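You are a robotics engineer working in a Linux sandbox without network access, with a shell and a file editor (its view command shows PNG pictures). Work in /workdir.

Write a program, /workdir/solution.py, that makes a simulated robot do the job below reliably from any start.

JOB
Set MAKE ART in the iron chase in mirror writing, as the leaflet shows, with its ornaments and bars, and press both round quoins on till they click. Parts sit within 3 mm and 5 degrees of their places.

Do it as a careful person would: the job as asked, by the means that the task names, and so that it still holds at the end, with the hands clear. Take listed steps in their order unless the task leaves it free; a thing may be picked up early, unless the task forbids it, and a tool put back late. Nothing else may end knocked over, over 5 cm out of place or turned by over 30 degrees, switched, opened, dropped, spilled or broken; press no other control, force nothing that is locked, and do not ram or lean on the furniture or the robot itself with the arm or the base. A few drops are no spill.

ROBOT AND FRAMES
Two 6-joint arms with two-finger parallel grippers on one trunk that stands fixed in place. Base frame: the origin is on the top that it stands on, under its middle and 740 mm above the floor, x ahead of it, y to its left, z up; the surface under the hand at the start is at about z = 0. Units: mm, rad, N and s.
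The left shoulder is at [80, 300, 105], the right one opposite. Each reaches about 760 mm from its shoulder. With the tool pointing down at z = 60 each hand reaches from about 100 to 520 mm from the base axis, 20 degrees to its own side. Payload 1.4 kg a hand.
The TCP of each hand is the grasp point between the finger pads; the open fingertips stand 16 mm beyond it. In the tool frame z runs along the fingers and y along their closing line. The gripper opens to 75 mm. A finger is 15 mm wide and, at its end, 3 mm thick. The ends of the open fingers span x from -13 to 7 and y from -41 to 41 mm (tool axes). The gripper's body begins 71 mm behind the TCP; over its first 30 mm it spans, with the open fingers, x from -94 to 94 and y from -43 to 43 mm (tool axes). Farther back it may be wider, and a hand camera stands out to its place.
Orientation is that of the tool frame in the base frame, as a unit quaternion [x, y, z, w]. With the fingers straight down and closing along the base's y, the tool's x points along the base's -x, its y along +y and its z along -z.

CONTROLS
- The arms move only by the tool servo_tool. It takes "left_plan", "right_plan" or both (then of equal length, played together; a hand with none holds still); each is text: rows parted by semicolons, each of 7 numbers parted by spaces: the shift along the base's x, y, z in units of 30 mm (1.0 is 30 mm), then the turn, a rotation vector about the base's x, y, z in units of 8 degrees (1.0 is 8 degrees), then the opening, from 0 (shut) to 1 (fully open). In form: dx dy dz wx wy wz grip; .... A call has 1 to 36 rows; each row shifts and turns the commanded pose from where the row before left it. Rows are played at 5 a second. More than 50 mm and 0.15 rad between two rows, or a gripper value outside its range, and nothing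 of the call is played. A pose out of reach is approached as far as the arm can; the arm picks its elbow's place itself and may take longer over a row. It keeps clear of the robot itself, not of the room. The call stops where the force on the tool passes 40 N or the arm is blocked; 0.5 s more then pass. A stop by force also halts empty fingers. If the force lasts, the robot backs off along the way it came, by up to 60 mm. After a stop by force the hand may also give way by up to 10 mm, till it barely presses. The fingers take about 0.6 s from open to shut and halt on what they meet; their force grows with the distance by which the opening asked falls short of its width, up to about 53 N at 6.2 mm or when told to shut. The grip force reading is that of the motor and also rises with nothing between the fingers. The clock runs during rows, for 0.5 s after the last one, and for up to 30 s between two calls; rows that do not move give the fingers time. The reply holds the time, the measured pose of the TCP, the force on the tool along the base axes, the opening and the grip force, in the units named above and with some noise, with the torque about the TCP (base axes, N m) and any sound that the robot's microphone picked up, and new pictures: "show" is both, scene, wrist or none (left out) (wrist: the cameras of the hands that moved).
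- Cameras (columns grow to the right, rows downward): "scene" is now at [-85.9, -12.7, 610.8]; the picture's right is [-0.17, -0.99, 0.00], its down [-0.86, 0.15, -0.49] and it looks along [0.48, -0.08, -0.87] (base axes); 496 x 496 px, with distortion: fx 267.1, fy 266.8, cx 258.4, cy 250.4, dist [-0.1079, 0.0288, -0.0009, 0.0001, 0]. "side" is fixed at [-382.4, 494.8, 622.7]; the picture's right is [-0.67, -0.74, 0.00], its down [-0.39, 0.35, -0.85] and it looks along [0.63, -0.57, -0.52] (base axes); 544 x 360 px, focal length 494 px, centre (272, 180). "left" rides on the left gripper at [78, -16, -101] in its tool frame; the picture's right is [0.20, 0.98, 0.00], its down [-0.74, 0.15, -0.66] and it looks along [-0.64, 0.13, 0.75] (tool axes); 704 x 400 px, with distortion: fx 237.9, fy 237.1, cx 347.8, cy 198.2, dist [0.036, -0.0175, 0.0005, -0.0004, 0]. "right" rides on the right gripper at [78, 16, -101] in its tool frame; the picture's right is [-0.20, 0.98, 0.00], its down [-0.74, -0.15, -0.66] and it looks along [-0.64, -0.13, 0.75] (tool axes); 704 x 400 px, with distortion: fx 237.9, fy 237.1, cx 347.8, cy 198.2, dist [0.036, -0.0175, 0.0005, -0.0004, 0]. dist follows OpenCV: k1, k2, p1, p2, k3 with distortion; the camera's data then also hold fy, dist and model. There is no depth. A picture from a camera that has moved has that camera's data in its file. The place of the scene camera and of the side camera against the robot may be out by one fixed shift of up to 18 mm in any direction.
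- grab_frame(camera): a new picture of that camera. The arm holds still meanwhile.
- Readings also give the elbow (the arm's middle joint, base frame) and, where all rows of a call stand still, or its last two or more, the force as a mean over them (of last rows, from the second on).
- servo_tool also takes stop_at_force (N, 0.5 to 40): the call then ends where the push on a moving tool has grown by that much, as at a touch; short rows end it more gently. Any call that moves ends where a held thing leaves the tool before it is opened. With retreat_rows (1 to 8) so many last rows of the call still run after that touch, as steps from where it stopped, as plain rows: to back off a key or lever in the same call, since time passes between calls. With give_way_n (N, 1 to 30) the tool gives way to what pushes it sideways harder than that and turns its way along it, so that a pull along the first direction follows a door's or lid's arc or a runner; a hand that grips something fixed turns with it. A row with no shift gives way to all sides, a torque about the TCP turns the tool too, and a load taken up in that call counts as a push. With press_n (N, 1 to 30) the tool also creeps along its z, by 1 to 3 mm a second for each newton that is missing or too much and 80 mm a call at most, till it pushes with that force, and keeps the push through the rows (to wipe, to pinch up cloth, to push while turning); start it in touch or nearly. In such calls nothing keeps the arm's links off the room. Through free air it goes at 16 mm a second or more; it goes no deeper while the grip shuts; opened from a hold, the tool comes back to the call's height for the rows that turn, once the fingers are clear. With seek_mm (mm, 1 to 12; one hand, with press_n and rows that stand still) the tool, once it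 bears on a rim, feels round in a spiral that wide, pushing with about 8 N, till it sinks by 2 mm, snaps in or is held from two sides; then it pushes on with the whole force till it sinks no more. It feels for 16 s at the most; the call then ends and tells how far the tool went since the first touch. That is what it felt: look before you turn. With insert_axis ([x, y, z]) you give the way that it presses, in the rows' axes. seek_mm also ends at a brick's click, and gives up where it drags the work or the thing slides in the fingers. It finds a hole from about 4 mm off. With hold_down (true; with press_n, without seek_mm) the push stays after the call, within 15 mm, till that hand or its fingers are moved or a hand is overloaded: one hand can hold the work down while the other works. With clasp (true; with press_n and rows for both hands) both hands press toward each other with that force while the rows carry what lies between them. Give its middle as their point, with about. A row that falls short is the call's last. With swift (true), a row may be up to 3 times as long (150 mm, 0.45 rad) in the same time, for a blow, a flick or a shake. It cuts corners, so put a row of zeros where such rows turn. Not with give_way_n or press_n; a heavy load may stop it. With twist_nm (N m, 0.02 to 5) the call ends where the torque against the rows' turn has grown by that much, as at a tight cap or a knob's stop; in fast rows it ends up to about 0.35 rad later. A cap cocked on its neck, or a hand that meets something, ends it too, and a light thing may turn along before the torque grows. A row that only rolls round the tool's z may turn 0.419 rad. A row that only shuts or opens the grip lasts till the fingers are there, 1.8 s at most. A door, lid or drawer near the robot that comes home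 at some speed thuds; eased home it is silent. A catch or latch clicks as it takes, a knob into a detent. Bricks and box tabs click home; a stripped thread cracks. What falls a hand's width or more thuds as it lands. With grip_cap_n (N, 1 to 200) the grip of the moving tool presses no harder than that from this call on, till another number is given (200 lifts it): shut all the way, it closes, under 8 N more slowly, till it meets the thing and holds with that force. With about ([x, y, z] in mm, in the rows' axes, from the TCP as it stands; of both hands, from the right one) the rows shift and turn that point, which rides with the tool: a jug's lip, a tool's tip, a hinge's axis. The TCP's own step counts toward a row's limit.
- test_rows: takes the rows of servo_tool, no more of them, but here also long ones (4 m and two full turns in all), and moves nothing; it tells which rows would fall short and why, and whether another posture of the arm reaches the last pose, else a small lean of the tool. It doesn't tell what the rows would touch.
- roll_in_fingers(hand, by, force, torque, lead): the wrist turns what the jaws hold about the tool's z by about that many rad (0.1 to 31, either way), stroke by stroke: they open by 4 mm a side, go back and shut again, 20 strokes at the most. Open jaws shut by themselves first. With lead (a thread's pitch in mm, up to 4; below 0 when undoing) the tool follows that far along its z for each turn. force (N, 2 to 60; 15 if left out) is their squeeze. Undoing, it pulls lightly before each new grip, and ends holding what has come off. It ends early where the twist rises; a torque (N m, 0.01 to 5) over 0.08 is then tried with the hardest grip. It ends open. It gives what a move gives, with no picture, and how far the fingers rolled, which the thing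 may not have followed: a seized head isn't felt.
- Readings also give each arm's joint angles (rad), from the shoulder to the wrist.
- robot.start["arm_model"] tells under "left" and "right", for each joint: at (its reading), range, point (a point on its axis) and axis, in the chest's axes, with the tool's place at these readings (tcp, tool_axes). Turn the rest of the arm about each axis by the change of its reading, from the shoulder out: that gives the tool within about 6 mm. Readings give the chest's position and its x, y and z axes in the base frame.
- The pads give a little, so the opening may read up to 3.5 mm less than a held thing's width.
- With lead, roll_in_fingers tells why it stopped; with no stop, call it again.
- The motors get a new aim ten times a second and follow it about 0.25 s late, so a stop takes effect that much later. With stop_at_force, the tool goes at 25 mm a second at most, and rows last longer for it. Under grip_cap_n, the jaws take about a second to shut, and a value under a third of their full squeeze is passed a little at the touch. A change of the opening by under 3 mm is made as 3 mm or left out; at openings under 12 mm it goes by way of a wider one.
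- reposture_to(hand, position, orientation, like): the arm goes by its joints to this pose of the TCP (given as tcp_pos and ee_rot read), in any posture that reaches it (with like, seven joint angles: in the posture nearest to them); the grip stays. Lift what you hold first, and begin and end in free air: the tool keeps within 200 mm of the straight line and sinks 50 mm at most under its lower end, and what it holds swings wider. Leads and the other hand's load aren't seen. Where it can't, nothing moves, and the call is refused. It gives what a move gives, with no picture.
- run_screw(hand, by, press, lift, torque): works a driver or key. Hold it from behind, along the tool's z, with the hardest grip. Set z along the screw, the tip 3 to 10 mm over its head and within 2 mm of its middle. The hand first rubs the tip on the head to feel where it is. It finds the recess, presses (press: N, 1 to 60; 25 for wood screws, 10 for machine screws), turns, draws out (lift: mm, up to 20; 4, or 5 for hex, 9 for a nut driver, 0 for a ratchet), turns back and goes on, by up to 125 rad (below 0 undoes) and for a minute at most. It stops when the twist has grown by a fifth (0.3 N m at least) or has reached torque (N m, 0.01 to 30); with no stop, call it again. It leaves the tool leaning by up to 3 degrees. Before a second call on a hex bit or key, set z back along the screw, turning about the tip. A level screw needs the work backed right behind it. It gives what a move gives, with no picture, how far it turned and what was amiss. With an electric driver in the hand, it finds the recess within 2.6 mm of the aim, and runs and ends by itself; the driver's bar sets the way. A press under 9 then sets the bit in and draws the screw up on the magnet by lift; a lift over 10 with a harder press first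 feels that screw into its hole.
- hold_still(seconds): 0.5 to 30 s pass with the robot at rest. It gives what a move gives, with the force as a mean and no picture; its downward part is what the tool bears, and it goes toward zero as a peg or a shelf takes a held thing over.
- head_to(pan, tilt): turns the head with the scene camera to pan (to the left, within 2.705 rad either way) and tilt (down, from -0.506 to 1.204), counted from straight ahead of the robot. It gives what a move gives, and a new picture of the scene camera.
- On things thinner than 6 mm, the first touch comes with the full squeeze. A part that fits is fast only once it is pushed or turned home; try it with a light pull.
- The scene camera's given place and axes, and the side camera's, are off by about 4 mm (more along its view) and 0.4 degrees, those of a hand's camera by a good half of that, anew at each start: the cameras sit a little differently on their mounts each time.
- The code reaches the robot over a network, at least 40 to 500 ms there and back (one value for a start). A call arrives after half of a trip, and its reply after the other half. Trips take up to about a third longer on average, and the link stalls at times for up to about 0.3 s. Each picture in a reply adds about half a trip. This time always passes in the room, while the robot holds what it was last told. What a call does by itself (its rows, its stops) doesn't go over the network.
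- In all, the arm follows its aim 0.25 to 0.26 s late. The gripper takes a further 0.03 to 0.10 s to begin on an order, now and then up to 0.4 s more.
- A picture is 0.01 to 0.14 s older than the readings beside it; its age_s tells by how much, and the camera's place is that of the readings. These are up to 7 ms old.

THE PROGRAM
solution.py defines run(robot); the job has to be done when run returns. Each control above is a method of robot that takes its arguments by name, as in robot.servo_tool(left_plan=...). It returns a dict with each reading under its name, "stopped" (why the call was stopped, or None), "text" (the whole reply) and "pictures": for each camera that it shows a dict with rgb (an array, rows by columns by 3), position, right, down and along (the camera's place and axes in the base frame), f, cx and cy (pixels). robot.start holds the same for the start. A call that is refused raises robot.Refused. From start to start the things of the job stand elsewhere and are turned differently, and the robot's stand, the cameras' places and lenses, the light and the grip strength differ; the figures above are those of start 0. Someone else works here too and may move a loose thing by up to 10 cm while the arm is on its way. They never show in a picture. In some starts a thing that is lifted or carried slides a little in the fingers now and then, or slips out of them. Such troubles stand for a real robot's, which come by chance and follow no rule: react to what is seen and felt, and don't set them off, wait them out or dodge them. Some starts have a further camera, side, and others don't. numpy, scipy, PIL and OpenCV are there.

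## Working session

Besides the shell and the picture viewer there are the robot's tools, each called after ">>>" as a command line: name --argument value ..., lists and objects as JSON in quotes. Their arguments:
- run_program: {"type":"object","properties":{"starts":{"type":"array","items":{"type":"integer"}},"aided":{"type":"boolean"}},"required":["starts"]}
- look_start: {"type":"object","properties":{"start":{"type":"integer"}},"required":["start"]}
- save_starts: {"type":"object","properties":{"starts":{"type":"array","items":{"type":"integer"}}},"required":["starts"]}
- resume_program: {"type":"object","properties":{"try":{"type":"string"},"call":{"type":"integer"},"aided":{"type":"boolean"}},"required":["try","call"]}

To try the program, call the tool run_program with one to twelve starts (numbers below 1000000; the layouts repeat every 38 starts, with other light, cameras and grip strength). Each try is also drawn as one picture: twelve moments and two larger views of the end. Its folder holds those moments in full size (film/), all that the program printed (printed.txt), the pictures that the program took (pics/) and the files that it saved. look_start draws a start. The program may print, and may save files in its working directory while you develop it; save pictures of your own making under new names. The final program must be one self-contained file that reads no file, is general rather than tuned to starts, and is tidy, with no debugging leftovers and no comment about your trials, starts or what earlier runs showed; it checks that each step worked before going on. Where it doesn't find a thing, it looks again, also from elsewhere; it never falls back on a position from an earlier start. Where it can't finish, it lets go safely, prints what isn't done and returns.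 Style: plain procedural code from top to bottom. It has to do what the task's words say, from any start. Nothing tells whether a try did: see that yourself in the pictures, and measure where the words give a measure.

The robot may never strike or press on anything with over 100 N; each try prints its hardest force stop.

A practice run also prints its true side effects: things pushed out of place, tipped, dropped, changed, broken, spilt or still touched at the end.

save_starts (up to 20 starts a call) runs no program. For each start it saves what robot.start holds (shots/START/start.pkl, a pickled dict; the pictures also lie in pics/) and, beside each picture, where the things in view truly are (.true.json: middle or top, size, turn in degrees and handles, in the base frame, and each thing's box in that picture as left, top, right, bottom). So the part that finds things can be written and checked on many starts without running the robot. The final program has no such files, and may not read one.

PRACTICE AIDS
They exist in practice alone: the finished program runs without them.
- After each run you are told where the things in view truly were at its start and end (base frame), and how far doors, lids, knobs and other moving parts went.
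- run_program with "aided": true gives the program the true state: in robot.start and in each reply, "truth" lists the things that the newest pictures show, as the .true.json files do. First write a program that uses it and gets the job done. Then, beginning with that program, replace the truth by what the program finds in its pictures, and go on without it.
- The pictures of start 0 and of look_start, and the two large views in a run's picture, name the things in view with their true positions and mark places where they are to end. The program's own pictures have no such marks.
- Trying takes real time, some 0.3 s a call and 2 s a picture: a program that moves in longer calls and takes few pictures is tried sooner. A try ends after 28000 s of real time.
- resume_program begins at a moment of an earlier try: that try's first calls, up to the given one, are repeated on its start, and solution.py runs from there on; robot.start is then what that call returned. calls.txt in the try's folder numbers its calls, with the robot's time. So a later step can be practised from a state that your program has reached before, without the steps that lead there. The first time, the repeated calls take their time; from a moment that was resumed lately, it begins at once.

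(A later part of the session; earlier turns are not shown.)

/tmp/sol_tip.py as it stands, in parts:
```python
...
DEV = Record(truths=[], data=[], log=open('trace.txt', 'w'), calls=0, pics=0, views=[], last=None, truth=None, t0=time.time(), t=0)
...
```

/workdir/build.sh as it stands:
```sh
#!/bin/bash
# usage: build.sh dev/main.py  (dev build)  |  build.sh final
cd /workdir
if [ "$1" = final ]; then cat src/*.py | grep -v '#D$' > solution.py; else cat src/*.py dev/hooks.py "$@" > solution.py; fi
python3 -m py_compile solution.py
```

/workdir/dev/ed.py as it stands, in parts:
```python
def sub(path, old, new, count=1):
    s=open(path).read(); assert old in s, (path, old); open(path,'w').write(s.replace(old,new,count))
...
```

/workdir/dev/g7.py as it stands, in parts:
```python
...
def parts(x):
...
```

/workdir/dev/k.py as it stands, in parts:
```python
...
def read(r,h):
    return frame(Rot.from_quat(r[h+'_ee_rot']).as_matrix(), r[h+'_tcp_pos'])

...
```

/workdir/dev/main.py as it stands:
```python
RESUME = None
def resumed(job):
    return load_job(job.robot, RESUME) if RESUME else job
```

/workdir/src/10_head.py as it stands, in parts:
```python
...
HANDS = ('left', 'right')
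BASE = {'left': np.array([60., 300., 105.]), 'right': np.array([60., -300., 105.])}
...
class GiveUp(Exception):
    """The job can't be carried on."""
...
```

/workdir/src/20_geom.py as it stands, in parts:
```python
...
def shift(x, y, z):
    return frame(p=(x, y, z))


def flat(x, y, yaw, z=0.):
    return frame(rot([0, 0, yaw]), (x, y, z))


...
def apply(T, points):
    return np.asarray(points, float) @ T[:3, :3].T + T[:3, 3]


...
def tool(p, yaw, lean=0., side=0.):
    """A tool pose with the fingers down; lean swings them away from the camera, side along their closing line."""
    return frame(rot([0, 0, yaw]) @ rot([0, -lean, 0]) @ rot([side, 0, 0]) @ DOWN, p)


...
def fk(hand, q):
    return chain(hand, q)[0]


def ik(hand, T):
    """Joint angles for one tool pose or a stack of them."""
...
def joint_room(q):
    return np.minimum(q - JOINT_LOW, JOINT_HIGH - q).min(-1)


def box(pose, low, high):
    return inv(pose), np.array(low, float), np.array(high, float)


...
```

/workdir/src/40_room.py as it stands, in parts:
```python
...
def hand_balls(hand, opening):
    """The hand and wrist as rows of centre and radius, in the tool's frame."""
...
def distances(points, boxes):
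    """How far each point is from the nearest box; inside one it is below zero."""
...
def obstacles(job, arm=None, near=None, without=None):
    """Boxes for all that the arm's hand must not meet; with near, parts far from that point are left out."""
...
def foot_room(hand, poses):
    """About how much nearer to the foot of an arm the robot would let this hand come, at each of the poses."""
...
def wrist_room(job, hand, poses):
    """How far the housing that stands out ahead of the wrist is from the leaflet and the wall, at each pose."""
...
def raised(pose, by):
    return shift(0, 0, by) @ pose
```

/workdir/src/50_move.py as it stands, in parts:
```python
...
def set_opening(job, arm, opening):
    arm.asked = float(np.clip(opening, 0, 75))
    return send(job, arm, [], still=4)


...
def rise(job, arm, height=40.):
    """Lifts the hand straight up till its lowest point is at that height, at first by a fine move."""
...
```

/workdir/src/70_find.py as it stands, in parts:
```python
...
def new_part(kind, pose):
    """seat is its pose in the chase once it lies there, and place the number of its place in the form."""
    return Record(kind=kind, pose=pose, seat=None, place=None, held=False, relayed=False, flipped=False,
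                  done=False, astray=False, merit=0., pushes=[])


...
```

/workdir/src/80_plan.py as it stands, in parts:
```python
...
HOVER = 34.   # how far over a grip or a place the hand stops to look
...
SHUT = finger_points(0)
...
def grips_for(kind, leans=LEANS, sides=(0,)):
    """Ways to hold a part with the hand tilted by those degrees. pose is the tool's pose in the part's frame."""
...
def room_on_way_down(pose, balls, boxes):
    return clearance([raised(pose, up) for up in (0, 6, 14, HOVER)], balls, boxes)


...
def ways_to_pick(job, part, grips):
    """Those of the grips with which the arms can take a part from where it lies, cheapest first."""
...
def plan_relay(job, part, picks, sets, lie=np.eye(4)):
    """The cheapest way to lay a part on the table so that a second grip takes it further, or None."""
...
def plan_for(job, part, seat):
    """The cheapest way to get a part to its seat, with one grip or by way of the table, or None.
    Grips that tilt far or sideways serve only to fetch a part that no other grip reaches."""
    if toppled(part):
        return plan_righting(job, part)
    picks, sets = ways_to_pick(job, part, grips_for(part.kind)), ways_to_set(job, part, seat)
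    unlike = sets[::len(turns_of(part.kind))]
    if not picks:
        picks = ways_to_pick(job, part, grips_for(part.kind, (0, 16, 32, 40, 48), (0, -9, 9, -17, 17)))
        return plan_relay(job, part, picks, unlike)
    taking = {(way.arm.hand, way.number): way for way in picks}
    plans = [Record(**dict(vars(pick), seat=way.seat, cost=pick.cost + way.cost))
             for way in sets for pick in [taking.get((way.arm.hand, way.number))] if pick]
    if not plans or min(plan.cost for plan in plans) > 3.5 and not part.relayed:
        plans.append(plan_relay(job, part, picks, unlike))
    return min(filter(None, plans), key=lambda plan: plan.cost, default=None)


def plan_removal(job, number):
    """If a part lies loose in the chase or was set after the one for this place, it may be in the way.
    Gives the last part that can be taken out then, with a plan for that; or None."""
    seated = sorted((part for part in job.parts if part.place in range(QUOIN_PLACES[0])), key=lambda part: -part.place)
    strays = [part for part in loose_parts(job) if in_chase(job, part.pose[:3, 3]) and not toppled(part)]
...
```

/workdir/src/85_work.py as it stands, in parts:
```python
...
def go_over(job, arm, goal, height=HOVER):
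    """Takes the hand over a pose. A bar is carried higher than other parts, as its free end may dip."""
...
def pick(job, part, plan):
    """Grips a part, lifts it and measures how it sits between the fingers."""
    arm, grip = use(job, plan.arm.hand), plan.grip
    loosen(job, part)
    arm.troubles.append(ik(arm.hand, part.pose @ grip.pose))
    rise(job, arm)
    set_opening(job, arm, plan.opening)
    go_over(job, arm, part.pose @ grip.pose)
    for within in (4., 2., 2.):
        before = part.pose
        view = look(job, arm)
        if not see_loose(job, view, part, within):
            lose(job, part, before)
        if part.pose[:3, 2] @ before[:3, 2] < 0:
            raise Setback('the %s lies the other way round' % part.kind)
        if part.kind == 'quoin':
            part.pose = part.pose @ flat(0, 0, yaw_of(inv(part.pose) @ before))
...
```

```bash
cd /workdir && cat > dev/q56.py <<'E'
exec(open('/workdir/dev/lib.py').read())
job=Record(**pickle.load(open('/workdir/runs/060_start3060/state_1178.pkl','rb')))
part=new_part('quoin',flat(103.6,-387.,np.radians(107.28)))
job.parts.append(part)
arm=job.arms['right']
def plate(T):
    return min(np.linalg.norm(apply(T,p)-(62.5,-369.3,39))-r for p,r in (((-2.5,14.6,-34.5),62),((-2.5,-14.6,-34.5),62),((-4,0,-3),65.4)))
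out=[]
for yaw,lean,side in product(np.arange(32)*2*np.pi/32,np.radians([-38,-30,-20,-10,0,8,16,24,32,40,48]),np.radians([0,-4,4,-9,9,-13,13,-17,17])):
    pose=flat(0,0,yaw)@tool((0,0,0),0,lean,side)@shift(1.5,0,-8)
    pose=raised(pose,8-apply(pose,SHUT)[:,2].min())
    goal=shift(103.6,-387.,0)@pose
    q=ik('right',goal)-job.belief[arm.slots]; qh=ik('right',raised(goal,HOVER))-job.belief[arm.slots]
    room=min(joint_room(q),joint_room(qh)); 
    if room<0.04: continue
    T=fk('right',q); foot=foot_room('right',T[None])[0]; wrist=wrist_room(job,'right',[goal])[0]
    if foot>-8 and plate(T)>-3 and wrist>0:
        balls=hand_balls('right',40)
        out.append((abs(np.degrees(side)),np.degrees(yaw),np.degrees(lean),np.degrees(side),room,foot,foot_room('right',goal[None])[0],plate(T),plate(goal),wrist,room_on_way_down(goal,balls,obstacles(job,arm,goal[:3,3],part)),*T[:3,3]))
print('yaw lean side room foot(read) foot(reck) plate(read) plate(reck) wrist room')
for o in sorted(out)[:90]: print(np.array(o[1:]))
E
python3 dev/q56.py
```

```text
yaw lean side room foot(read) foot(reck) plate(read) plate(reck) wrist room
[   0.      0.      0.      0.35   -4.8   -18.1    -2.07  -16.84   32.11  -21.9   117.17 -394.49   25.67]
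[ 258.75  -38.      0.      0.22   38.62   23.6    -1.81  -15.5    52.77    6.53  109.63 -405.67   16.35]
[ 270.    -38.      0.      0.2    40.26   23.77    2.17  -14.06   29.5     6.53  112.07 -404.45   15.92]
[ 270.    -30.      0.      0.26   29.95   21.32    0.42  -14.66   38.19    4.01  112.5  -404.42   17.29]
[ 281.25  -38.      0.      0.2    39.76   23.88    3.74  -12.77   10.6     6.53  114.27 -402.92   15.53]
[ 281.25  -30.      0.      0.25   25.16   17.3     3.26  -13.52   21.25    0.36  114.54 -402.96   16.89]
[ 281.25  -20.      0.      0.31    6.95   -2.64    0.68  -14.99   38.37  -18.01  114.82 -402.49   20.32]
[ 292.5   -30.      0.      0.25   20.34   13.51    4.45  -12.53    8.77   -2.35  116.33 -401.26   16.54]
[ 292.5   -20.      0.      0.3    -0.     -8.63    2.91  -14.18   28.06  -22.69  116.33 -400.99   19.97]
[ 303.75  -30.      0.      0.25   15.68   10.11    5.3   -11.75    1.18   -3.82  117.86 -399.36   16.26]
[ 303.75  -20.      0.      0.3    -5.84  -13.02    3.69  -13.53   21.73  -22.69  117.62 -399.33   19.7 ]
[ 326.25  -30.      0.      0.26    7.77    5.28    5.99  -10.83    1.45   -4.28  120.03 -395.14   15.88]
[   0.    -10.      4.      0.33    3.38   -7.42    1.64  -14.76    4.97   -5.01  119.03 -393.63   22.71]
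[   0.      0.     -4.      0.36   -7.98  -21.14   -2.33  -17.15   26.8   -21.9   117.66 -392.69   26.14]
[   0.      0.      4.      0.33   -1.5   -14.89   -1.57  -16.59   39.02  -21.9   116.64 -396.08   25.4 ]
[ 258.75  -38.     -4.      0.2    40.44   23.68    0.53  -15.19   42.03    8.85  110.94 -405.26   17.24]
[ 258.75  -30.     -4.      0.25   35.6    23.46   -1.81  -15.31   48.11    6.39  111.67 -405.2    17.53]
[ 270.    -38.     -4.      0.19   40.09   23.83    2.57  -13.8    20.54    8.85  113.29 -403.85   16.83]
[ 270.    -38.      4.      0.21   40.3    23.71    0.88  -15.04   39.06    6.49  110.78 -404.92   17.36]
[ 270.    -30.     -4.      0.25   34.32   23.66    2.47  -14.09   29.06    6.39  113.84 -403.81   17.1 ]
[ 270.    -30.      4.      0.26   25.72   17.42   -1.61  -15.33   47.88    3.08  111.1  -404.93   17.72]
[ 270.    -20.     -4.      0.3    20.12    9.61   -0.83  -15.34   42.94   -2.84  114.59 -403.17   20.46]
[ 281.25  -38.     -4.      0.19   39.48   23.92    4.    -12.58    3.73    8.85  115.38 -402.14   16.47]
[ 281.25  -38.      4.      0.19   38.47   23.84    2.61  -13.66   18.14    6.49  113.08 -403.56   16.95]
[ 281.25  -30.     -4.      0.24   28.3    20.1     3.96  -13.02   14.21    1.59  115.77 -402.17   16.72]
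[ 281.25  -30.      4.      0.25   22.25   14.77    2.41  -14.11   28.89    1.71  113.24 -403.66   17.28]
[ 281.25  -20.     -4.      0.3    11.29    1.28    2.49  -14.47   31.11  -10.68  116.2  -401.64   20.1 ]
[ 281.25  -20.      4.      0.31    2.95   -6.16   -1.06  -15.59   46.16  -21.05  113.36 -403.24   20.76]
[ 281.25  -10.     -4.      0.35   -3.15  -14.76   -1.59  -15.84   51.7   -14.92  116.62 -400.51   23.15]
[ 292.5   -38.      4.      0.19   36.14   23.92    3.99  -12.46    2.      6.7   115.12 -401.91   16.59]
[ 292.5   -30.     -4.      0.24   22.08   14.84    4.99  -12.13    4.07   -3.71  117.43 -400.3    16.41]
[ 292.5   -30.      4.      0.25   18.91   12.52    3.76  -13.04   14.12    0.94  115.15 -402.12   16.89]
[ 292.5   -20.     -4.      0.3     2.74   -6.42    3.56  -13.76   23.16  -19.13  117.59 -399.95   19.81]
[ 292.5   -20.      4.      0.3    -2.21  -10.25    2.13  -14.69   33.53  -20.51  114.99 -401.92   20.37]
[ 303.75  -30.      4.      0.24   15.88   10.78    4.77  -12.14    4.06    0.78  116.82 -400.37   16.57]
[ 303.75  -20.     -4.      0.3    -5.05  -12.91    4.16  -13.22   19.34  -23.81  118.73 -398.15   19.59]
[ 303.75  -20.      4.      0.3    -5.94  -12.42    3.08  -13.94   24.7   -18.52  116.43 -400.43   20.03]
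[ 315.    -20.      4.      0.3    -7.84  -12.41    3.73  -13.35   19.96  -15.17  117.66 -398.8    19.78]
[ 326.25  -30.     -4.      0.26    4.58    1.65    6.04  -10.77    4.35  -10.95  120.63 -393.84   15.87]
[ 326.25  -20.      4.      0.3    -7.69  -10.21    4.1   -12.94   19.45  -10.58  118.68 -397.06   19.59]
[ 337.5   -30.      4.      0.26   10.01    9.49    5.8   -10.77    4.6     3.95  120.16 -394.21   16.  ]
[ 337.5   -20.      4.      0.3    -5.51   -6.1     4.16  -12.73   23.19   -4.93  119.47 -395.26   19.48]
[ 348.75  -20.      4.      0.3    -1.56   -0.54    3.94  -12.71    0.89   -0.31  120.04 -393.41   19.45]
[ 348.75  -10.      4.      0.33   -7.29   -6.09    1.98  -14.66   20.72   -2.75  118.64 -394.95   22.66]
[ 348.75    0.      4.      0.35   -5.96   -9.89   -0.48  -16.59   48.27  -14.75  116.31 -396.69   25.39]
[   0.    -10.      9.      0.3     9.98   -3.33    1.97  -14.44   18.62   -3.24  118.46 -395.4    22.36]
[   0.      0.      9.      0.31    2.76  -10.65   -0.81  -16.24   49.14  -13.6   115.97 -397.82   24.77]
[  11.25  -10.      9.      0.29    3.52   -9.29    1.63  -14.55    1.82  -10.27  118.98 -394.05   22.4 ]
[  11.25    0.      9.      0.29   -1.99  -14.98   -2.27  -16.19   37.5   -14.32  116.57 -397.13   24.72]
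[ 191.25   16.     -9.      0.13   -7.74  -22.21   -1.31  -18.19   83.88  -13.12  119.27 -402.82   27.3 ]
[ 202.5    24.     -9.      0.06   -7.61  -21.4     0.68  -17.05   42.53  -17.13  123.1  -398.33   25.97]
[ 213.75    8.     -9.      0.25   -6.84  -20.8    -1.93  -18.51   96.16  -12.99  117.38 -402.88   27.44]
[ 225.      8.     -9.      0.28   -4.74  -18.27   -2.89  -18.2    91.24  -10.58  118.19 -401.61   27.33]
[ 247.5   -38.     -9.      0.19   36.65   23.61   -1.28  -16.3    53.     12.05  110.   -405.91   18.93]
[ 258.75  -38.     -9.      0.18   40.24   23.78    1.34  -14.82   29.44   12.05  112.49 -404.6    18.5 ]
[ 258.75  -30.     -9.      0.24   37.75   23.63    1.12  -14.5    35.27    8.12  113.33 -404.55   17.05]
[ 258.75  -20.     -9.      0.28   30.1    17.73   -1.21  -15.49   45.09    8.38  114.57 -403.82   20.27]
[ 270.    -38.     -9.      0.17   39.75   23.89    2.94  -13.5    10.28   12.05  114.73 -402.96   18.13]
[ 270.    -38.      9.      0.2    36.43   23.62   -1.14  -16.3    51.78    6.75  109.11 -405.35   19.31]
[ 270.    -30.     -9.      0.24   39.81   23.72    3.62  -13.35   18.53    8.12  115.4  -402.92   16.66]
[ 270.    -20.     -9.      0.29   27.16   16.19    1.89  -14.57   32.05    6.45  116.3  -402.23   19.9 ]
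[ 270.    -10.     -9.      0.33   17.87    5.65   -1.16  -15.66   48.68    6.45  117.33 -400.86   22.73]
[ 281.25  -38.      9.      0.19   36.08   23.79    1.07  -14.82   28.44    6.75  111.52 -404.23   18.87]
[ 281.25  -30.     -9.      0.24   32.4    23.77    4.79  -12.38    6.35    6.21  117.19 -401.05   16.34]
[ 281.25  -30.      9.      0.25   18.89   11.88    0.91  -14.83   39.24    2.29  111.54 -404.38   17.57]
[ 281.25  -20.     -9.      0.29   17.      6.46    3.63  -13.8    22.87   -1.73  117.78 -400.46   19.6 ]
[ 281.25  -10.     -9.      0.34    4.54   -7.62    0.85  -15.14   43.05   -5.89  118.38 -399.24   22.5 ]
[ 292.5   -38.      9.      0.18   35.4    23.9     2.65  -13.5     9.54    6.76  113.71 -402.78   18.48]
[ 292.5   -30.      9.      0.24   17.52   11.64    2.86  -13.64   21.67    2.79  113.6  -403.07   17.14]
[ 292.5   -20.     -9.      0.3     6.73   -3.1     4.32  -13.21   17.86  -10.87  119.01 -398.56   19.37]
[ 292.5   -20.      9.      0.3    -4.23  -11.55    1.11  -15.31   41.08  -16.73  113.23 -402.94   20.61]
[ 303.75  -30.      9.      0.24   16.55   11.99    4.08  -12.62    8.58    4.74  115.44 -401.51   16.77]
[ 303.75  -20.     -9.      0.3    -3.24  -11.97    4.71  -12.8    17.18  -20.61  119.97 -396.56   19.21]
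[ 303.75  -20.      9.      0.29   -5.2   -10.89    2.29  -14.42   29.16  -13.09  114.85 -401.65   20.21]
[ 315.    -30.     -9.      0.26    8.58    3.31    6.25  -10.74    0.47  -14.66  120.71 -394.49   15.74]
[ 315.    -30.      9.      0.24   16.04   12.91    4.96  -11.8     0.41    7.05  117.03 -399.74   16.47]
[ 315.    -20.      9.      0.29   -4.34   -8.19    3.18  -13.68   21.22   -8.3   116.28 -400.19   19.89]
[ 326.25  -20.      9.      0.29   -1.75   -3.78    3.76  -13.12   17.52   -2.53  117.52 -398.59   19.64]
[ 337.5   -20.      9.      0.28    2.33    1.91    4.05  -12.75   18.16    3.98  118.55 -396.88   19.46]
[ 337.5   -10.      9.      0.32   -7.54   -7.89    1.97  -14.71   40.91   -4.49  117.01 -398.01   22.53]
[ 348.75  -30.      9.      0.25   17.41   18.03    5.6   -10.67    0.32    0.01  120.16 -393.57   15.96]
[ 348.75  -20.      9.      0.28    7.53    8.43    4.05  -12.58   16.89    6.16  119.36 -395.09   19.36]
[ 348.75  -10.      9.      0.31    2.68    2.24    2.09  -14.5    36.87    2.6   117.8  -396.72   22.4 ]
[ 348.75    0.      9.      0.33    4.16   -6.42   -0.36  -16.4    61.84  -11.04  115.33 -398.49   24.9 ]
[   0.    -20.     13.      0.27   19.98    7.18    3.98  -12.36    5.31    0.48  119.53 -394.49   19.03]
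[   0.    -10.     13.      0.28   13.28    0.05    2.23  -14.16   29.57    0.78  117.96 -396.65   21.89]
[   0.      0.     13.      0.29    6.26   -7.11   -0.1   -15.93   58.03   -6.5   115.43 -399.02   24.09]
[  11.25  -10.     13.      0.28    7.32   -5.43    2.04  -14.15   10.73   -5.56  118.68 -395.26   21.86]
[  11.25    0.     13.      0.27    2.    -10.96   -1.04  -15.76   43.54   -7.36  116.27 -398.23   23.96]
[  22.5     0.     13.      0.25   -2.4   -14.87   -1.96  -15.71   30.14   -9.42  117.04 -397.38   23.91]
```

```bash
cd /workdir && python3 - <<'E'
exec(open('dev/ed.py').read())
sub('src/80_plan.py',"""    if not picks:
        picks = ways_to_pick(job, part, grips_for(part.kind, (0, 16, 32, 40, 48), (0, -9, 9, -17, 17)))
        return plan_relay(job, part, picks, unlike)
    taking""","""    taking""")
sub('src/80_plan.py',"""        plans.append(plan_relay(job, part, picks, unlike))
    return min(filter(None, plans), key=lambda plan: plan.cost, default=None)


def plan_removal""","""        plans.append(plan_relay(job, part, picks, unlike))
    if not picks or picks[0].cost > 15:
        tilted = grips_for(part.kind, (-16, 0, 16, 32, 40, 48), (0, -9, 9, -17, 17))
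        plans.append(plan_relay(job, part, ways_to_pick(job, part, tilted), unlike))
    return min(filter(None, plans), key=lambda plan: plan.cost, default=None)


def plan_removal""")
sub('src/80_plan.py',"serve only to fetch a part that no other grip reaches.","serve only to fetch a part that no other grip reaches well.")
sub('src/90_run.py',"""        rise(job, arm)
        if can_work_at""","""        rise(job, arm)
        if arm.asked != plan.opening:
            set_opening(job, arm, plan.opening)
        if can_work_at""")
sub('src/85_work.py',"""    rise(job, arm)
    set_opening(job, arm, plan.opening)
    go_over(job, arm, part.pose @ grip.pose)""","""    go_over(job, arm, part.pose @ grip.pose)""")
E
grep -n "pick(job" src/*.py dev/x1[01].py | grep -v ways_to_pick
cat > dev/r.py <<'E'
RESUME = '/workdir/runs/059_start3060/state_1178.pkl'
_recover = recover
def recover(job):
    DEV.rec = getattr(DEV, 'rec', 0) + 1
    if DEV.rec > 1 or time.time() - DEV.t0 > 900: raise GiveUp('dev limit')
    _recover(job)
E
cat > dev/q57.py <<'E'
exec(open('/workdir/dev/lib.py').read())
seen={}
for f in glob.glob('/workdir/shots/*/pics/*scene*.true.json')+glob.glob('/workdir/shots/*/*scene*.true.json')+glob.glob('/workdir/shots/*/pics/*side*.true.json'):
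    st=int(f.split('/')[3]); J=json.load(open(f)); J=J if isinstance(J,list) else J.get('things',J)
    for t in J:
        c=t.get('centre') or t.get('middle')
        if c is None: continue
        n=t['name']; L=68 if 'long' in n else 55 if 'side' in n else 0; y=np.radians(t['yaw'])
        pts=np.array([(c[0]+k*L*np.cos(y),c[1]+k*L*np.sin(y),0) for k in (-.7,0,.7)])
        d=distances(pts,[b for h in HANDS for b in [box(shift(*BASE[h][:2],0),(-42,-105,-50),(42,105,3))]]).min()
        if d<55: seen[st%38,n,round(c[0]),round(c[1])]=round(d)
for k in sorted(seen): print(k,seen[k])
E
python3 dev/q57.py; ./build.sh dev/main.py dev/r.py
```

```text
src/85_work.py:31:def pick(job, part, plan):
src/90_run.py:62:    pick(job, part, plan)
dev/x11.py:19:            say('TAKE OUT', part.kind); pick(job, part, plan); lay_down(job, plan.arm, plan.spot); return
(0, 'letter r block', 154, -262) 52
(1, 'diamond ornament block', 98, 422) 17
(3, 'diamond ornament block', 150, 329) 48
(3, 'letter m block', 133, 421) 35
(3, 'long spacing bar', 138, -153) 22
(5, 'side bar', 89, 120) 52
(6, 'side bar', 178, -193) 48
(10, 'side bar', 128, -159) 25
(11, 'long spacing bar', 141, -150) 23
(12, 'side bar', 137, -122) 48
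(15, 'diamond ornament block', 41, -157) 38
(17, 'letter r block', 145, -417) 45
(20, 'long spacing bar', -59, -205) 33
(20, 'round quoin', 77, -144) 51
(20, 'round quoin', 122, -381) 20
(21, 'letter e block', 146, 373) 44
(24, 'long spacing bar', 170, -311) 55
(26, 'diamond ornament block', 111, 172) 25
(28, 'letter a block', 147, 292) 45
(29, 'letter e block', 153, 311) 51
(29, 'letter r block', 133, 168) 41
(30, 'letter a block', 147, 399) 45
(36, 'diamond ornament block', 141, -238) 39
```

```bash
cd /workdir && sed -i "s/say('TAKE OUT', part.kind); pick/say('TAKE OUT', part.kind); rise(job, use(job, plan.arm.hand)); set_opening(job, plan.arm, plan.opening); pick/" dev/x11.py
```

```text
(no output)
```

>>> resume_program --try "059_start3060" --call 1178 --aided true

```text
start 3060: the program ran to its end; ended at 1971 s after 289 calls; force stops 0; side effects: none; picture: runs/064_start3060/film.png
truly, at the start (base frame, mm): iron chase middle [220.0, -63.0, 8.0], turned -133.0 degrees; letter m block middle [440.0, 357.0, 12.0], turned -72.0 degrees; letter a block middle [481.0, 116.0, 12.0], turned -179.0 degrees; letter k block middle [231.0, 214.0, 12.0], turned 62.0 degrees; letter e block middle [111.0, 77.0, 12.0], turned 45.0 degrees; diamond ornament block middle [471.0, 243.0, 12.0], turned -173.0 degrees; letter a block middle [620.0, 66.0, 12.0], turned -98.0 degrees; letter r block middle [380.0, 21.0, 12.0], turned 4.0 degrees; letter t block middle [314.0, 276.0, 12.0], turned -14.0 degrees; tree ornament block middle [372.0, 159.0, 12.0], turned 172.0 degrees; long spacing bar middle [214.0, -247.0, 7.0], turned 42.0 degrees; long spacing bar middle [-59.0, -205.0, 7.0], turned -160.0 degrees; side bar middle [313.0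, -147.0, 7.0], turned 48.0 degrees; round quoin middle [122.0, -381.0, 10.0], turned 131.0 degrees; round quoin middle [77.0, -144.0, 10.0], turned 8.0 degrees; leaflet middle [432.0, -239.0, 133.0], turned -138.0 degrees
truly, at the end (base frame, mm): iron chase middle [220.0, -63.0, 8.0], turned -133.0 degrees; letter m block middle [208.0, -146.0, 17.0], turned -133.0 degrees; letter a block middle [234.0, -119.0, 17.0], turned -133.0 degrees; letter k block middle [257.0, -95.0, 17.0], turned -133.0 degrees; letter e block middle [277.0, -72.0, 17.0], turned -133.0 degrees; diamond ornament block middle [160.0, -115.0, 17.0], turned -133.0 degrees; letter a block middle [178.0, -96.0, 17.0], turned -133.0 degrees; letter r block middle [201.0, -71.0, 17.0], turned -133.0 degrees; letter t block middle [222.0, -49.0, 17.0], turned -133.0 degrees; tree ornament block middle [239.0, -31.0, 17.0], turned -133.0 degrees; long spacing bar middle [180.0, -52.0, 12.0], turned 46.0 degrees; long spacing bar middle [221.0, -92.0, 12.0], turned -133.0 degrees; side bar middle [268.0, -33.0, 12.0], turned -44.0 degrees; round quoin middle [164.0, -39.0, 15.0], turned -120.0 degrees; round quoin middle [281.0, -17.0, 15.0], turned -10.0 degrees; leaflet middle [432.0, -239.0, 133.0], turned -138.0 degrees
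The form is set and both quoins have clicked.
```

```bash
cd /workdir; grep -v test_rows runs/064_start3060/trace.txt | sed -n '/look #8/,$p' | head -75 | cut -c1-200
```

```text
[1211 1727s]  look #8 right
[1213 1727s]  travel right 0.62 [8, 8, 28, 28] 2
[1215 1737s]   send right [ 114.09 -393.37  131.22] lag [-8.  3. 17. -2. 18.  7.] F None open 36.5 0.0
[1216 1738s]   send right [ 114.   -393.36  131.22] lag [-8.  3. 17. -2. 18.  6.] F [-0.31, -0.77, 1.63] open 36.5 0.0
[1217 1739s]   send right [ 113.96 -393.28  131.22] lag [-7.  3. 15. -2. 15.  7.] F [-0.11, -0.45, 1.33] open 36.5 0.2
[1217 1739s]  look #9 right
[1217 1739s]  fit quoin share 1.0 58 d [ 1.43 -0.78 -0.2   0.06  0.15 -0.01] sd [  0.42   0.27   1.24   6.02   6.01 133.35] at [ 104.02 -387.43    0.44] 125.54
[1217 1739s] bore 0.041634083
[1218 1742s]   send right [ 114.49 -391.94  130.54] lag [-6.  3. 12. -2.  8.  8.] F [-0.42, -0.77, 0.99] open 40.5 0.1
[1245 1742s]  travel right -0.7 [8, -4, 28, 28] 2
[1245 1742s] CANNOT work at right [ 103.57 -390.09   23.29] [-1.46  0.11  0.8  -0.41  0.14 -0.24]
[1253 1742s]  travel right -0.7 [8, 8, 28, 28] 1
[1253 1742s] CANNOT work at right [ 103.31 -388.55   24.15] [-1.62 -0.16  0.94 -0.47  0.17 -0.48]
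[1254 1751s]   send right [ 113.98 -391.93  130.37] lag [-3.  0. 11. -3.  8.  7.] F [0.29, 0.7, 0.16] open 46.5 0.0
[1282 1751s]  travel right -0.7 [8, -12, 28, 28] 2
[1282 1751s] CANNOT work at right [ 102.03 -390.6    23.8 ] [-1.72  0.2   0.82 -0.39  0.25 -0.33]
[1283 1758s]   send right [ 114.32 -391.72  130.17] lag [-7. -1. 11. -2.  7. 10.] F [0.01, -0.41, 0.6] open 35.5 0.0
[1284 1758s]  travel right -0.7 [4, 8, 28, 28] 0
[1284 1758s] CANNOT work at right [ 104.26 -385.94   24.43] [-1.29 -0.5   1.03 -0.53 -0.   -0.44]
[1285 1762s]   send right [ 114.25 -391.61  130.02] lag [-7.  0. 10. -2.  7. 10.] F [-0.26, -0.34, 0.75] open 46.5 0.0
[1309 1762s]  travel right -0.7 [8, -17, 28, 28] 2
[1309 1762s] CANNOT work at right [ 103.4  -391.12   23.8 ] [-1.48  0.26  0.73 -0.35  0.16 -0.2 ]
[1317 1762s]  travel right -0.7 [8, 8, 28, 28] 1
[1317 1762s] CANNOT work at right [ 105.13 -388.36   24.63] [-1.27 -0.1   0.87 -0.45 -0.02 -0.45]
[1318 1773s]   send right [ 113.98 -391.07  130.19] lag [-5. -0. 10. -5.  6.  8.] F [-0.35, -0.06, -0.24] open 40.5 0.0
[1319 1773s]  travel right -0.7 [6, 8, 15, 28] 0
[1319 1773s] CANNOT work at right [ 104.54 -388.78   24.63] [-0.79 -0.13  0.9  -0.45 -0.03  0.6 ]
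[1320 1778s]   send right [ 113.95 -391.    130.05] lag [-5.  0.  9. -5.  6.  8.] F [-0.31, -0.12, -0.01] open 46.5 0.1
[1328 1778s]  travel right -0.7 [8, 8, 28, 28] 1
[1328 1778s] CANNOT work at right [ 104.69 -388.71   24.63] [-1.46 -0.14  0.91 -0.45  0.05 -0.64]
[1329 1778s]  travel right -0.7 [8, 8, 28, 28] 0
[1329 1778s] CANNOT work at right [ 105.5  -386.15   24.71] [-1.13 -0.4   0.98 -0.5  -0.13 -0.62]
[1330 1778s]  travel right -0.7 [8, 2, 28, 28] 0
[1330 1778s] CANNOT work at right [ 106.21 -388.47   24.66] [-1.16 -0.02  0.83 -0.41 -0.1  -0.56]
[1331 1778s]  travel right 0.05 [6, 2, 20, 28] 0
[1334 1778s]  travel right 0.6 [8, 8, 28, 28] 2
[1334 1778s] PLAN quoin right 10.54 26 46 20.99 [340.  20.]
[1335 1778s]  travel right 0.05 [6, 2, 20, 28] 0
[1337 1794s]   send right [ 105.01 -388.9    59.13] lag [-5.  9. 10. -9.  7. 21.] F [-0.78, -0.96, 1.24] open 46.5 0.0
[1338 1794s]   send right [ 104.95 -388.87   59.11] lag [-4.  9.  9. -9.  7. 16.] F [-0.85, -0.53, 1.3] open 46.5 0.0
[1338 1794s]  look #10 right
[1338 1794s]  fit quoin share 1.0 58 d [ 2.57  0.3  -0.44  0.07  0.15 -0.01] sd [  0.21   0.33   1.03   6.06   6.02 133.35] at [ 102.28 -385.51    0.2 ] 125.54
[1338 1794s] bore 0.031143904
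[1338 1794s]  settle 0 2.53 14.68 False
[1340 1796s]   send right [ 102.56 -386.26   46.21] lag [ -9. -11.  16. -15.   1.   3.] F [1.83, -1.78, 0.87] open 46.5 0.0
[1340 1796s]  settle 1 1.2 1.14 True
[1340 1796s]  settle 0 1.2 21.14 True
[1342 1799s]   send right [ 100.2  -384.7    26.62] lag [-10.  21.   7. -21.  -4.   4.] F [0.07, 0.91, 6.12] open 46.2 0.0
[1342 1799s]  settle 1 4.31 2.34 True
[1344 1800s]   send right [ 100.42 -384.82   26.57] lag [-10.  15.  10. -31.  -5.  15.] F [-0.29, 1.26, 5.47] open 46.2 0.1
[1344 1800s]  settle 2 4.16 2.32 True
[1346 1802s]   send right [ 100.55 -384.96   26.61] lag [ -9.  12.  12. -41.  -5.  20.] F [0.36, 1.9, 5.69] open 46.2 0.0
[1346 1802s]  settle 3 4.01 2.38 True
[1348 1804s]   send right [ 100.59 -384.76   26.37] lag [-11.  13.  11. -49.  -7.  22.] F [-0.12, 1.77, 5.65] open 46.2 0.0
[1348 1804s]  settle 4 4.16 2.15 True
[1350 1806s]   send right [ 100.72 -385.07   26.44] lag [-10.  12.  12. -58.  -6.  25.] F [1.32, 0.95, 6.29] open 46.2 0.1
[1350 1806s]  settle 5 3.81 2.21 True
[1350 1806s] UNSETTLED 3.81 2.21
[1351 1807s]   send right [ 100.16 -388.02   27.39] lag [-11.  11.  18. -60.   6.  18.] F [1.21, -0.61, 6.81] open 24.8 57.6
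[1353 1810s]   send right [ 101.55 -388.71   63.94] lag [ -8.   6. -10.  14.   2.   8.] F [-0.89, 1.73, -2.08] open 24.8 57.9
[1354 1810s]   send right [ 101.64 -388.72   63.96] lag [ -9.   6. -10.  14.   2.   9.] F [-0.54, 1.89, -1.63] open 24.8 57.3
[1354 1810s]  look #11 right
[1354 1810s]  fit quoin share 0.75 27 d [ 0.28  0.06 -0.31  0.23  0.23 -0.01] sd [ 0.43  0.59  1.08 17.89 19.74 12.19] at [ 103.67 -386.33   38.2 ] 125.43
[1355 1810s]  travel right -0.34 [8, 8, 22, 28] 2
[1357 1820s]   send right [317.63 -26.2  100.25] lag [  8.   5.  -6.   1.  14. -18.] F None open 24.8 57.9
[1358 1822s]   send right [339.96  15.92  56.34] lag [  8.  10. -15.  15.  16. -13.] F [-4.94, -3.41, -1.97] open 24.8 57.8
[1359 1823s]   send right [339.98  16.01  56.34] lag [  7.  10. -14.  12.  14. -11.] F [-4.21, -2.95, -1.27] open 24.8 57.6
[1359 1823s]  look #12 right
[1359 1823s]  fit quoin share 0.75 27 d [ 0.   -0.06 -0.03 -0.21  0.44 -0.12] sd [ 0.43  0.6   1.09 18.11 20.02 12.25] at [342.52  18.07  30.56] 120.12
[1359 1823s]  settle 0 3.06 19.05 False
[1360 1825s]   send right [337.64  16.77  34.9 ] lag [  4.   3.  21. -16.  16.  -8.] F [1.51, -0.13, 1.05] open 24.8 58.1
[1360 1825s]  settle 1 1.08 -2.37 True
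[1361 1827s]   send right [336.04  15.84  23.11] lag [  4.  22.  16. -18.  11. -10.] F [-3.38, -2.48, 2.68] open 24.8 57.6
[1362 1828s]   send right [335.76  15.41  22.83] lag [ 2. -0.  2. -3.  1.  0.] F [-2.42, -1.79, -1.38] open 24.8 58.4
[1363 1830s]   send right [335.79  15.62  23.78] lag [ 2. -2.  5. -6. -0. -2.] F [-2.99, -1.79, -0.82] open 41.8 0.0
```

```bash
cd /workdir && cp -r src /tmp/src_064 && cat > dev/lim.py <<'E'
_recover = recover
def recover(job):
    if time.time() - DEV.t0 > 3300: raise GiveUp('dev limit')
    _recover(job)
E
./build.sh dev/main.py dev/lim.py; cat dev/sum.py
```

```text
import re,glob,sys,collections
for d in sorted(glob.glob(f'/workdir/runs/{sys.argv[1]}_*'),key=lambda d:int(d.split('start')[1])):
    try: t=open(d+'/trace.txt').read()
    except OSError: print(d.split('_')[-1],open(d+'/printed.txt').read()[-300:]);continue
    last=re.findall(r'^\[(\d+) (\d+)s\]',t,re.M)[-1]
    sb=collections.Counter(re.findall(r'SETBACK (.*)',t))
    pecks=[s.count('] peck') for s in t.split('PLAN quoin')[1:]]
    j=re.findall(r'JUDGE (.*)',t)
    print(d.split('_')[-1],last,'picks',t.count('PLAN'),'pecks',pecks,'barred',t.count('BARRED'),'cannot',t.count('CANNOT'),'blocked',t.count('BLOCKED'),'uns',t.count('UNSETTLED'),'stops',len(re.findall('stopped in|out of reach',t)),'thud',t.count('thud'),dict(sb),j[0][:200] if j else '')
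```

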